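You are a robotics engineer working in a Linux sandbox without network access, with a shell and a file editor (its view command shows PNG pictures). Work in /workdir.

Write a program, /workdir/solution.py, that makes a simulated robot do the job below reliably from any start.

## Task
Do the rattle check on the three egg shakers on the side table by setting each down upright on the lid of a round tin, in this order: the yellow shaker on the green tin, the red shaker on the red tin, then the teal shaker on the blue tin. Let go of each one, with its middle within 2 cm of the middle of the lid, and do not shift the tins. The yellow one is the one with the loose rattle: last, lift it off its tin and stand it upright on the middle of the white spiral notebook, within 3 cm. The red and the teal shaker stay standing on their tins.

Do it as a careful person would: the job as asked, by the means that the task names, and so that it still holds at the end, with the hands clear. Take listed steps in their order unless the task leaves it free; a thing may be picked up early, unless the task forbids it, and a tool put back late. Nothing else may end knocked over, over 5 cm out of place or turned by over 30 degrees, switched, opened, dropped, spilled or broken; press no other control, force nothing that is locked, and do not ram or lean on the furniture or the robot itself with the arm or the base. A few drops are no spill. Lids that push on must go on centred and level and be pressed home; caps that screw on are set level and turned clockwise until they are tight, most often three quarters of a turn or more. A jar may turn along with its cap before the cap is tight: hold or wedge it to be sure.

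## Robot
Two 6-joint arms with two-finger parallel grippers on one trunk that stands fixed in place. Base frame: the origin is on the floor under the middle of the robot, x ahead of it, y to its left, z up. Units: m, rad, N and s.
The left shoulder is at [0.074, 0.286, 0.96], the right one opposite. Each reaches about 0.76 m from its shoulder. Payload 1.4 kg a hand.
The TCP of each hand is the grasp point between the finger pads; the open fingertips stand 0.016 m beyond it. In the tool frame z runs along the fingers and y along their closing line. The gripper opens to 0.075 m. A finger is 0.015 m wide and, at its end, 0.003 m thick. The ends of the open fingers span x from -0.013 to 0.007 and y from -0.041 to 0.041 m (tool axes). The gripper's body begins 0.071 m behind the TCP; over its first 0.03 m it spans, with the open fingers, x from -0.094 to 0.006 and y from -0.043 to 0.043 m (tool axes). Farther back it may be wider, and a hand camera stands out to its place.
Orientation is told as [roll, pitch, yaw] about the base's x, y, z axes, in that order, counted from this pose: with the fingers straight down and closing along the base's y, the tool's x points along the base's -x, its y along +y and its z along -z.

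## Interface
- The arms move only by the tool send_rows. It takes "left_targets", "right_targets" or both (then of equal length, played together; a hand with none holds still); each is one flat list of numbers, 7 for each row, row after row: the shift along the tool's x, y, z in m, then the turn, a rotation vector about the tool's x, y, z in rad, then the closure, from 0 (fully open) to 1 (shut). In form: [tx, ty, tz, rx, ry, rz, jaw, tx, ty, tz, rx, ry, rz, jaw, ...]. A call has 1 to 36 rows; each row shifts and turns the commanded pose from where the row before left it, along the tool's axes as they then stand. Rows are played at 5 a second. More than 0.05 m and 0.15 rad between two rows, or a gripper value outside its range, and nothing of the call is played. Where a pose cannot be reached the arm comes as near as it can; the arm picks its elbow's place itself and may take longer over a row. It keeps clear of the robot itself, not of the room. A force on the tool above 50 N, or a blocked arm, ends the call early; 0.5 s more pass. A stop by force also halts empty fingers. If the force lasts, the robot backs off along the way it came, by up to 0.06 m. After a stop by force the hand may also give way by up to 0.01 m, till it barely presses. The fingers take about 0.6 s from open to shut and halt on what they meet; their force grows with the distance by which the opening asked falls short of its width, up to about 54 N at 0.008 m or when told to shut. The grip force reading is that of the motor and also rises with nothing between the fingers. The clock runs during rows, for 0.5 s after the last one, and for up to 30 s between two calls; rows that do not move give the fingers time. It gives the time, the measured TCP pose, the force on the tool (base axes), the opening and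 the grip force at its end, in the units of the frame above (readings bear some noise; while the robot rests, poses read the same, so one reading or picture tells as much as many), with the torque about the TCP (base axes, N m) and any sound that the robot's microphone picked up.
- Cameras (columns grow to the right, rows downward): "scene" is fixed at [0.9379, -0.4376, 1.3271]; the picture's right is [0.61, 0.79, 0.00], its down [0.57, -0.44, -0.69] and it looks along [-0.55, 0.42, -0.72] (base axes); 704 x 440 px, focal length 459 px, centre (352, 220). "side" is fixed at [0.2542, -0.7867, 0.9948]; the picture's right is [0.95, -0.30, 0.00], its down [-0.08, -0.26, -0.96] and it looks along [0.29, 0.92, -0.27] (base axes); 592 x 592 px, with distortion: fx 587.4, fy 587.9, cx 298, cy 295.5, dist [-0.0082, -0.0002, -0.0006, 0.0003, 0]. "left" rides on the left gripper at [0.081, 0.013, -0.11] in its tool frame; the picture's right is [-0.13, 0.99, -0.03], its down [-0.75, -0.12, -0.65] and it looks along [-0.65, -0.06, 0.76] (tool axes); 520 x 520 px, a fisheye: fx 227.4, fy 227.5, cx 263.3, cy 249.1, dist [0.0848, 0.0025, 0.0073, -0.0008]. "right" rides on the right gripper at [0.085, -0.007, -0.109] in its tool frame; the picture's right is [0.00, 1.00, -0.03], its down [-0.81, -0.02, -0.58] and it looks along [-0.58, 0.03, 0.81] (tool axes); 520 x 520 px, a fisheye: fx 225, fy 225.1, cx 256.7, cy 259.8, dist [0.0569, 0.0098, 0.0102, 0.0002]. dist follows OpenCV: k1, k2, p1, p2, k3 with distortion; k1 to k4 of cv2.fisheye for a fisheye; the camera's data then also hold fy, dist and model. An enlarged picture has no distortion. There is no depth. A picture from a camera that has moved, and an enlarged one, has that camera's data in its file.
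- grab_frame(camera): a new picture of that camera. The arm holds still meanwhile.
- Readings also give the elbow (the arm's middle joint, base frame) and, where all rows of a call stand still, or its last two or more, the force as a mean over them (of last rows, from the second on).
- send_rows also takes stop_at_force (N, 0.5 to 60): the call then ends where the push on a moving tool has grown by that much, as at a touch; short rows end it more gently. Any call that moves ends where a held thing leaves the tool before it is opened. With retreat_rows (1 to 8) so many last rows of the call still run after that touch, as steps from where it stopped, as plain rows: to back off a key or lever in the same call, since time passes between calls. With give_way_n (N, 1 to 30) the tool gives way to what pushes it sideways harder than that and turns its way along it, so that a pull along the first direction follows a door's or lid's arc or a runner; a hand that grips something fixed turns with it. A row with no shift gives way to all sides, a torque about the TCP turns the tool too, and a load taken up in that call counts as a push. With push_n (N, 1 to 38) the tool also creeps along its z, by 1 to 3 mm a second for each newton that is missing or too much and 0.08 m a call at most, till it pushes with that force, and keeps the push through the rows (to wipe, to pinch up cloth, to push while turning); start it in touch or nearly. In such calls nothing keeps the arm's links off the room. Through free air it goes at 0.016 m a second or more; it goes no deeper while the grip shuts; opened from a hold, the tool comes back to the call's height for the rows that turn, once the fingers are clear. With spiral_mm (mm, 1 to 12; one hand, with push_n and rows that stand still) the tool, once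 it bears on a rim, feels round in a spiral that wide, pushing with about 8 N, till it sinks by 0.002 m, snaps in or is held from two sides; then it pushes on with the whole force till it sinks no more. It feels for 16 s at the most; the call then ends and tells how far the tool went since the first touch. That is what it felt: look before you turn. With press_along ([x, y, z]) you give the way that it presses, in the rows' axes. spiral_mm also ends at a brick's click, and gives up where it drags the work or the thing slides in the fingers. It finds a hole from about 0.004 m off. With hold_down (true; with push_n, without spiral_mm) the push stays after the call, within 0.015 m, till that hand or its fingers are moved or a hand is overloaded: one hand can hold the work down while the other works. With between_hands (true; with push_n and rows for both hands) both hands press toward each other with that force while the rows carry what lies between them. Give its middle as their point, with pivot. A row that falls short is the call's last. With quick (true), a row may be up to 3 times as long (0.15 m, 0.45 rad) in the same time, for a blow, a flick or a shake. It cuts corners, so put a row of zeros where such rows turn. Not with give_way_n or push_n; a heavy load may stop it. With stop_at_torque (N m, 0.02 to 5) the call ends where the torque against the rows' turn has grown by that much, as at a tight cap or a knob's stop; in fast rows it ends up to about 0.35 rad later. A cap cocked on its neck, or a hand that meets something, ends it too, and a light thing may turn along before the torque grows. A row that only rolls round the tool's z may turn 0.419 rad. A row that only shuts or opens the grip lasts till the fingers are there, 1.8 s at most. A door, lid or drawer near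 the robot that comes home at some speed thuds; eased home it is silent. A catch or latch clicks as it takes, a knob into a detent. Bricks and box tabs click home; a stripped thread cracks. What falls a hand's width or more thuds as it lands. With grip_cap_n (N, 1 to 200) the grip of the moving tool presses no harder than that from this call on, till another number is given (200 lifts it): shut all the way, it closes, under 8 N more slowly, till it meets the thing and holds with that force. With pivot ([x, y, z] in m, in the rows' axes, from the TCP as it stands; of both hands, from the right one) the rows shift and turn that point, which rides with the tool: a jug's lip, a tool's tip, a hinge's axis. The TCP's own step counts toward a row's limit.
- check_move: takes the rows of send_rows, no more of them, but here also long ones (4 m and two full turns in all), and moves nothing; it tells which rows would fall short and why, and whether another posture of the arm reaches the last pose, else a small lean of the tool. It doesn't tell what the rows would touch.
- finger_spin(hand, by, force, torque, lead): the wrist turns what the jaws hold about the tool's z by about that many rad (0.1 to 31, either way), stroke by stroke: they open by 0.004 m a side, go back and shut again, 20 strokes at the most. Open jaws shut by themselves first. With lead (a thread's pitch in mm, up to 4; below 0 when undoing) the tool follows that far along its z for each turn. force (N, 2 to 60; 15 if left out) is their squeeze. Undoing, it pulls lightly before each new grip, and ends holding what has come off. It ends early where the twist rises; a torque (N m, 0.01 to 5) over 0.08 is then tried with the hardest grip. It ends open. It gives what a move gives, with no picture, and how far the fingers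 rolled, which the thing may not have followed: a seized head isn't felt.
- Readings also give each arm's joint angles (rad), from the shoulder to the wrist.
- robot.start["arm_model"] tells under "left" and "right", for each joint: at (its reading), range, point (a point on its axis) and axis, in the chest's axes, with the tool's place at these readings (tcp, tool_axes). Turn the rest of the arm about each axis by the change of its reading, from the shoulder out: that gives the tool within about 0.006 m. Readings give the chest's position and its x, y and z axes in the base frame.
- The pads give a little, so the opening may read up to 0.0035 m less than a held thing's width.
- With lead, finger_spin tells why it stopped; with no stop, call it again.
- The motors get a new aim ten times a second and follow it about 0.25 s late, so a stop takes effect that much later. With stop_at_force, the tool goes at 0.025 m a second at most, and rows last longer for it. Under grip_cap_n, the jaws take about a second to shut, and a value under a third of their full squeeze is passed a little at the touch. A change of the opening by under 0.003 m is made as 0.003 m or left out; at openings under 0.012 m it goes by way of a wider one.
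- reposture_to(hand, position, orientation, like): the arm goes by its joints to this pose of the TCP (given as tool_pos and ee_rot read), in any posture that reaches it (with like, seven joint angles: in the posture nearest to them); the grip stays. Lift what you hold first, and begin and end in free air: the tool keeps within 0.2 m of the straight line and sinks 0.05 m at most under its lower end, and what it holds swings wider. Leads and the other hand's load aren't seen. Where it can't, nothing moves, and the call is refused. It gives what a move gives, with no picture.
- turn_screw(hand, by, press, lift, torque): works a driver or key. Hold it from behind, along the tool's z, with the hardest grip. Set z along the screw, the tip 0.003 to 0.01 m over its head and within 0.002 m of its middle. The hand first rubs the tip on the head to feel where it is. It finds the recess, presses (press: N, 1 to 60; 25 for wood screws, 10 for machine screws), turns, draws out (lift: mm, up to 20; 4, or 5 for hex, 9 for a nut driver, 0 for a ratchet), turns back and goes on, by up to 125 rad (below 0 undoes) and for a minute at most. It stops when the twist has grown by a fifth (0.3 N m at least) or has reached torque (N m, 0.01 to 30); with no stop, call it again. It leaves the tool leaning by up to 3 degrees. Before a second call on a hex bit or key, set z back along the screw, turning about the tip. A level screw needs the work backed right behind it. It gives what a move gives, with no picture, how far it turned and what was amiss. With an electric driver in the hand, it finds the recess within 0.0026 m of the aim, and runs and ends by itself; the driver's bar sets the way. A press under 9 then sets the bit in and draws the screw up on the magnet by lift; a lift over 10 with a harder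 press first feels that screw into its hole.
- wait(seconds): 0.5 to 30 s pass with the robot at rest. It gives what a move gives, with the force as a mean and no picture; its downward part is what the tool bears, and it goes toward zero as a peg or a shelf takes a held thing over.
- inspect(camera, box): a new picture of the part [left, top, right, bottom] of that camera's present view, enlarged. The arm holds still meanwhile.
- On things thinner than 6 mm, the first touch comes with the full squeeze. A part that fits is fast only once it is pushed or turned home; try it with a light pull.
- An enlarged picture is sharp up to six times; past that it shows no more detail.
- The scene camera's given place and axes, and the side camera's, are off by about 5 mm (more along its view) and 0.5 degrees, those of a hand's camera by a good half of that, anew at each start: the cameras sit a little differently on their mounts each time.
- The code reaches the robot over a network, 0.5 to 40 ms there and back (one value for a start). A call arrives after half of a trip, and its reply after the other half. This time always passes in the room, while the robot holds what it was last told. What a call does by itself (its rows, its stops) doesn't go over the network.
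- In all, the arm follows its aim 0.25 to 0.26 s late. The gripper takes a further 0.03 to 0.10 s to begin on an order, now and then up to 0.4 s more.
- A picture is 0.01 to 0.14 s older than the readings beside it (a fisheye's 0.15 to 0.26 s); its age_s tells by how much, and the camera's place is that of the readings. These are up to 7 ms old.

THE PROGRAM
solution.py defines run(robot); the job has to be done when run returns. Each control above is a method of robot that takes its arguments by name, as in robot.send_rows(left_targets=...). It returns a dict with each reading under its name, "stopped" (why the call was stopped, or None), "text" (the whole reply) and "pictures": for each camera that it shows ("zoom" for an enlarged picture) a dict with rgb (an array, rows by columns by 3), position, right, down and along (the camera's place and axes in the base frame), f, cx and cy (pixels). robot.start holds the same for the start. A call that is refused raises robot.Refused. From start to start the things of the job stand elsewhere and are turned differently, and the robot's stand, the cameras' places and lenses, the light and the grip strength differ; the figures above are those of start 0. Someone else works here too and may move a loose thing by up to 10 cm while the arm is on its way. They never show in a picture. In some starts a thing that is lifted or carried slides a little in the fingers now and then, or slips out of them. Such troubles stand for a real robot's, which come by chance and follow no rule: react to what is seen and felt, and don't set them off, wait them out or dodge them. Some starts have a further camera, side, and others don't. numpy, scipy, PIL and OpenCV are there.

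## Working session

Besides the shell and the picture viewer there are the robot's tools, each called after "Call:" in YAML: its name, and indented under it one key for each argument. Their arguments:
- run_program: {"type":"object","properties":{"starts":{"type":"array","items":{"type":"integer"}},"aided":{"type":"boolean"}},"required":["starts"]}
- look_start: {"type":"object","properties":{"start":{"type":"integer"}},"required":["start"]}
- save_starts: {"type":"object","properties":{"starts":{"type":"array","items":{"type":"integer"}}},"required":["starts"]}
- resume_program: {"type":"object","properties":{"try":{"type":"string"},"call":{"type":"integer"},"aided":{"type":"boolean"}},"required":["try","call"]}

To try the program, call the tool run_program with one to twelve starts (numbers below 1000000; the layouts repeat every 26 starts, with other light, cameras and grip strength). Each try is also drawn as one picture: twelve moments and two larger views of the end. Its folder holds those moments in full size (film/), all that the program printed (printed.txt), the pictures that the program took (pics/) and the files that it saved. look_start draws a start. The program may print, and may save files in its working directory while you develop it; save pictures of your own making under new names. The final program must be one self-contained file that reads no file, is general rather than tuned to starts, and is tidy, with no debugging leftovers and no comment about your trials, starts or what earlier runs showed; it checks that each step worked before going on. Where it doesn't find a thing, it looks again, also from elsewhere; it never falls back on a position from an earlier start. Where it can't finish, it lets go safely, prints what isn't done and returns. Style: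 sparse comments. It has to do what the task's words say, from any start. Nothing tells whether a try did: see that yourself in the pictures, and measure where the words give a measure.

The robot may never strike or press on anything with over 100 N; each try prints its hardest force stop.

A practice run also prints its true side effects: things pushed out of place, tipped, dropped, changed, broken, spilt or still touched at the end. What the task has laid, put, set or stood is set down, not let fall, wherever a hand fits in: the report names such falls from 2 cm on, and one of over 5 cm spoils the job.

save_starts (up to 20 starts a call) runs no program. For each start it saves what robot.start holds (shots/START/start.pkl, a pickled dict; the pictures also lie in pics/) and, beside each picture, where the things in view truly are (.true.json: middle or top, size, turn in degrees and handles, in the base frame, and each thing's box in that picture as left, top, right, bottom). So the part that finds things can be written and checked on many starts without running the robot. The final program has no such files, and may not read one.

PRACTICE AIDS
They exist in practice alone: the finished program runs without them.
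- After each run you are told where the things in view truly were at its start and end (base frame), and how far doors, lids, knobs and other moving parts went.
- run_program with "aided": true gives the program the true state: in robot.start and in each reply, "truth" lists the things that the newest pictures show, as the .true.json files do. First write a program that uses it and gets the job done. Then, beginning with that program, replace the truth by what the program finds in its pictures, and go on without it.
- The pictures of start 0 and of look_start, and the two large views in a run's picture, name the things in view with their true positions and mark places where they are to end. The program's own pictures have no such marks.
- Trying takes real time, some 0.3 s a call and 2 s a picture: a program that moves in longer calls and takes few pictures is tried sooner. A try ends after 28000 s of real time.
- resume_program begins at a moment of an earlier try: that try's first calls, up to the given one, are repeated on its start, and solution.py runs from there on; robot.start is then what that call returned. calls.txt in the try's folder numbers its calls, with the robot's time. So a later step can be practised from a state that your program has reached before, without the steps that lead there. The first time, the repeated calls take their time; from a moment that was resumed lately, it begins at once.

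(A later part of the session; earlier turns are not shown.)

View /workdir/tmp/m_029_0.png

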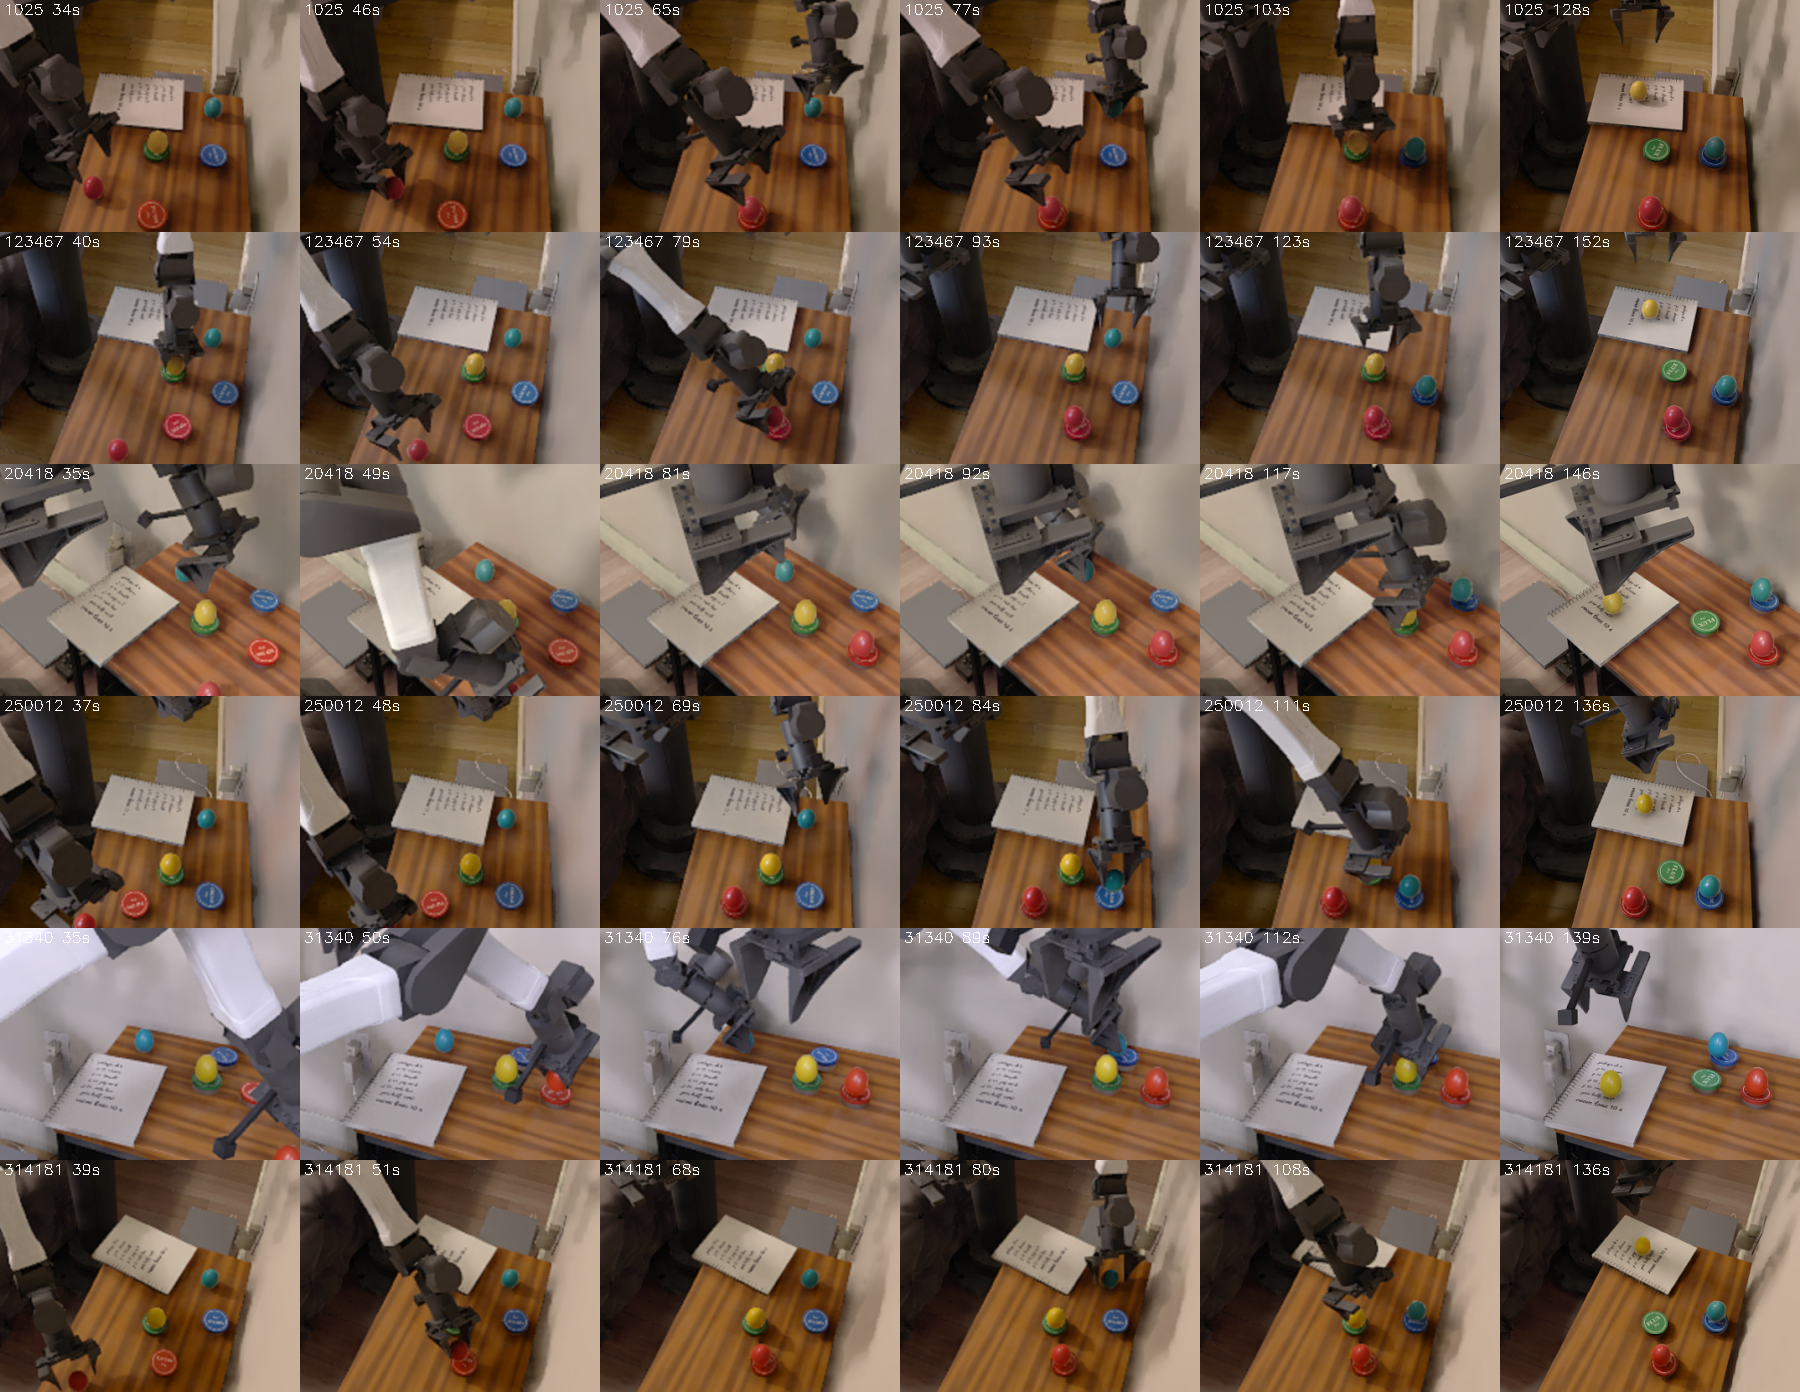

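View /workdir/tmp/m_029_1.png

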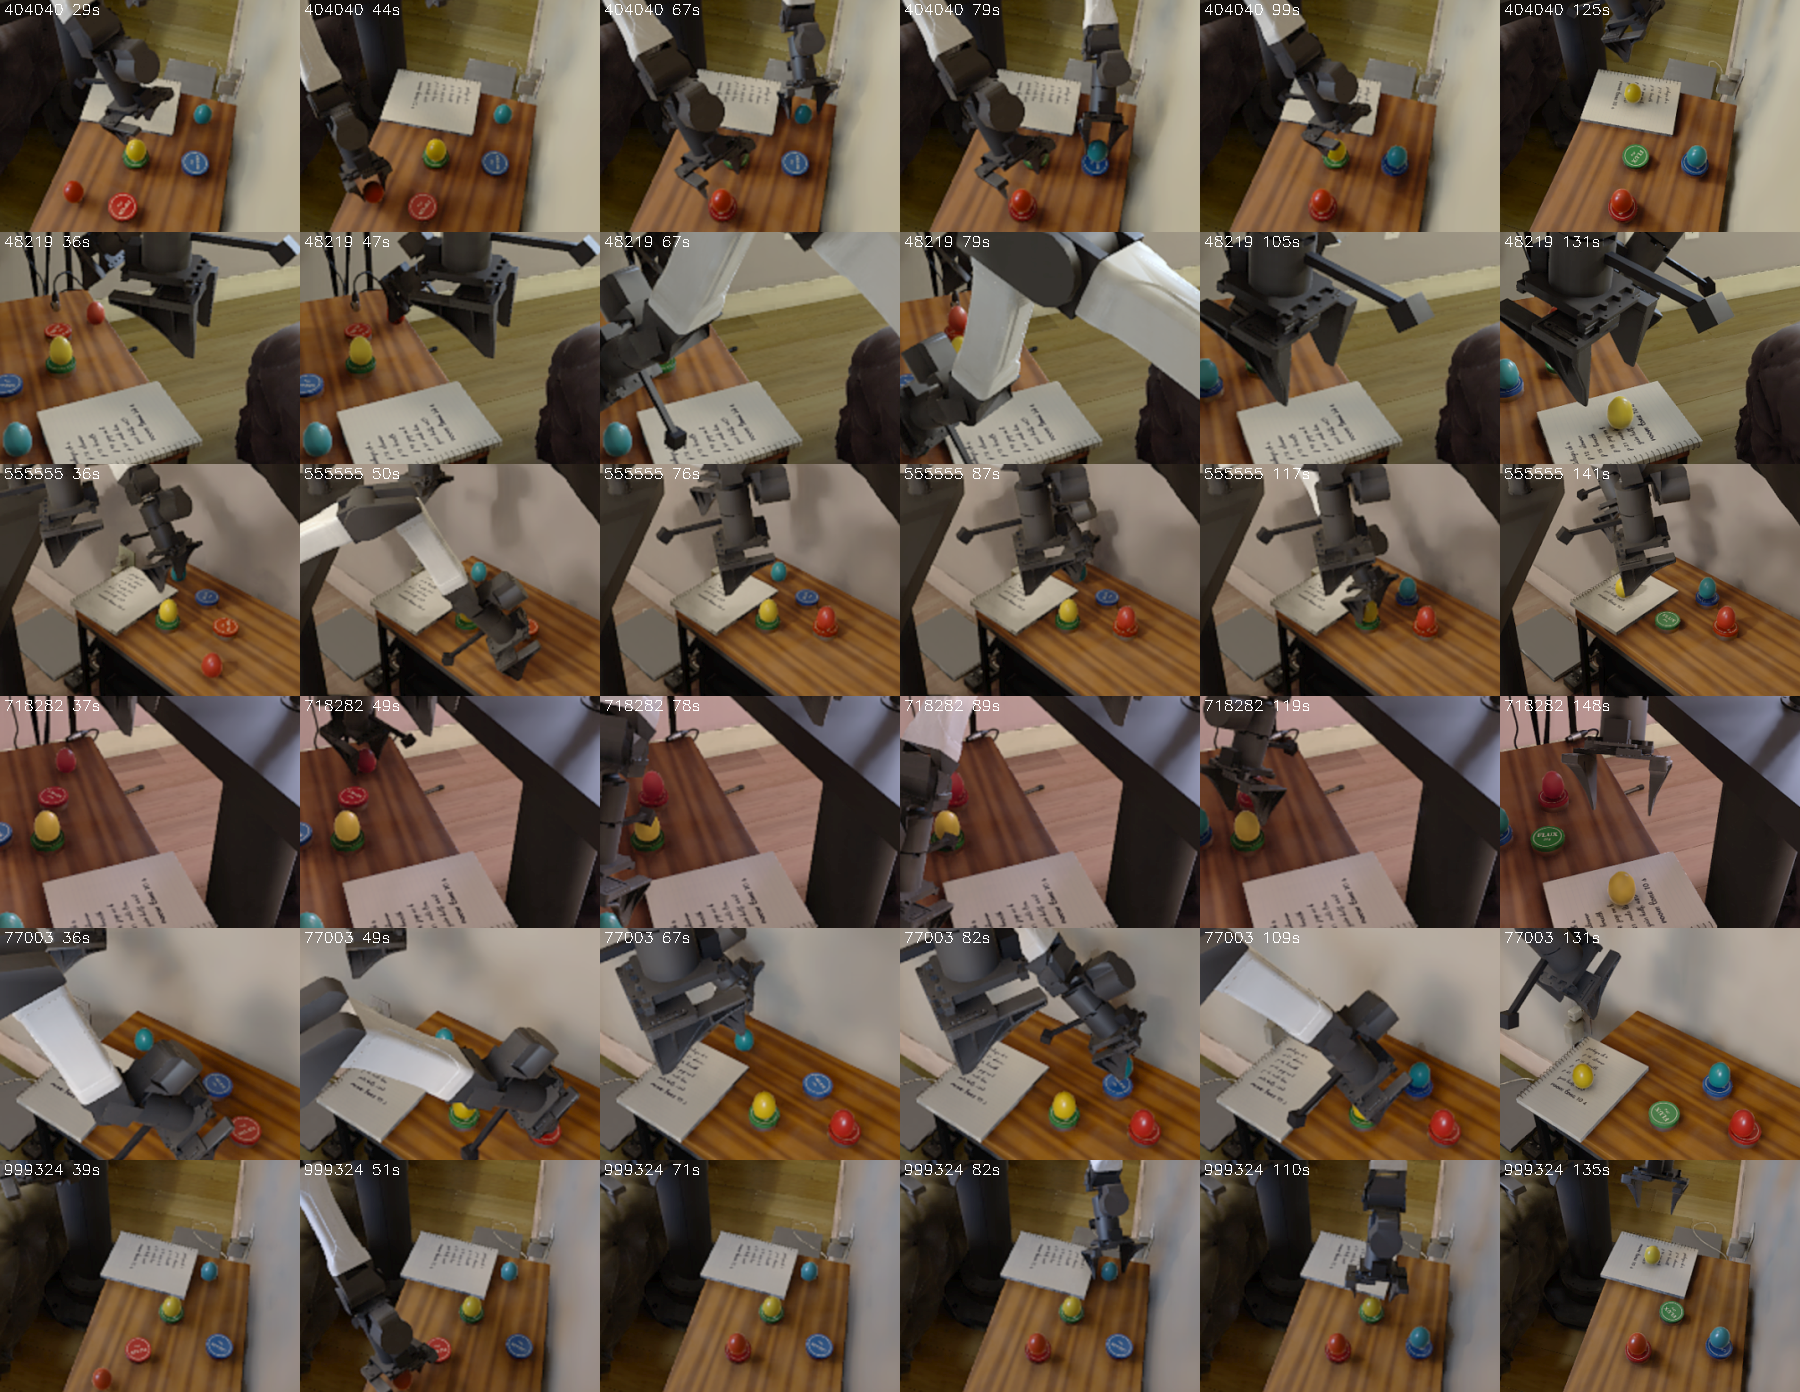

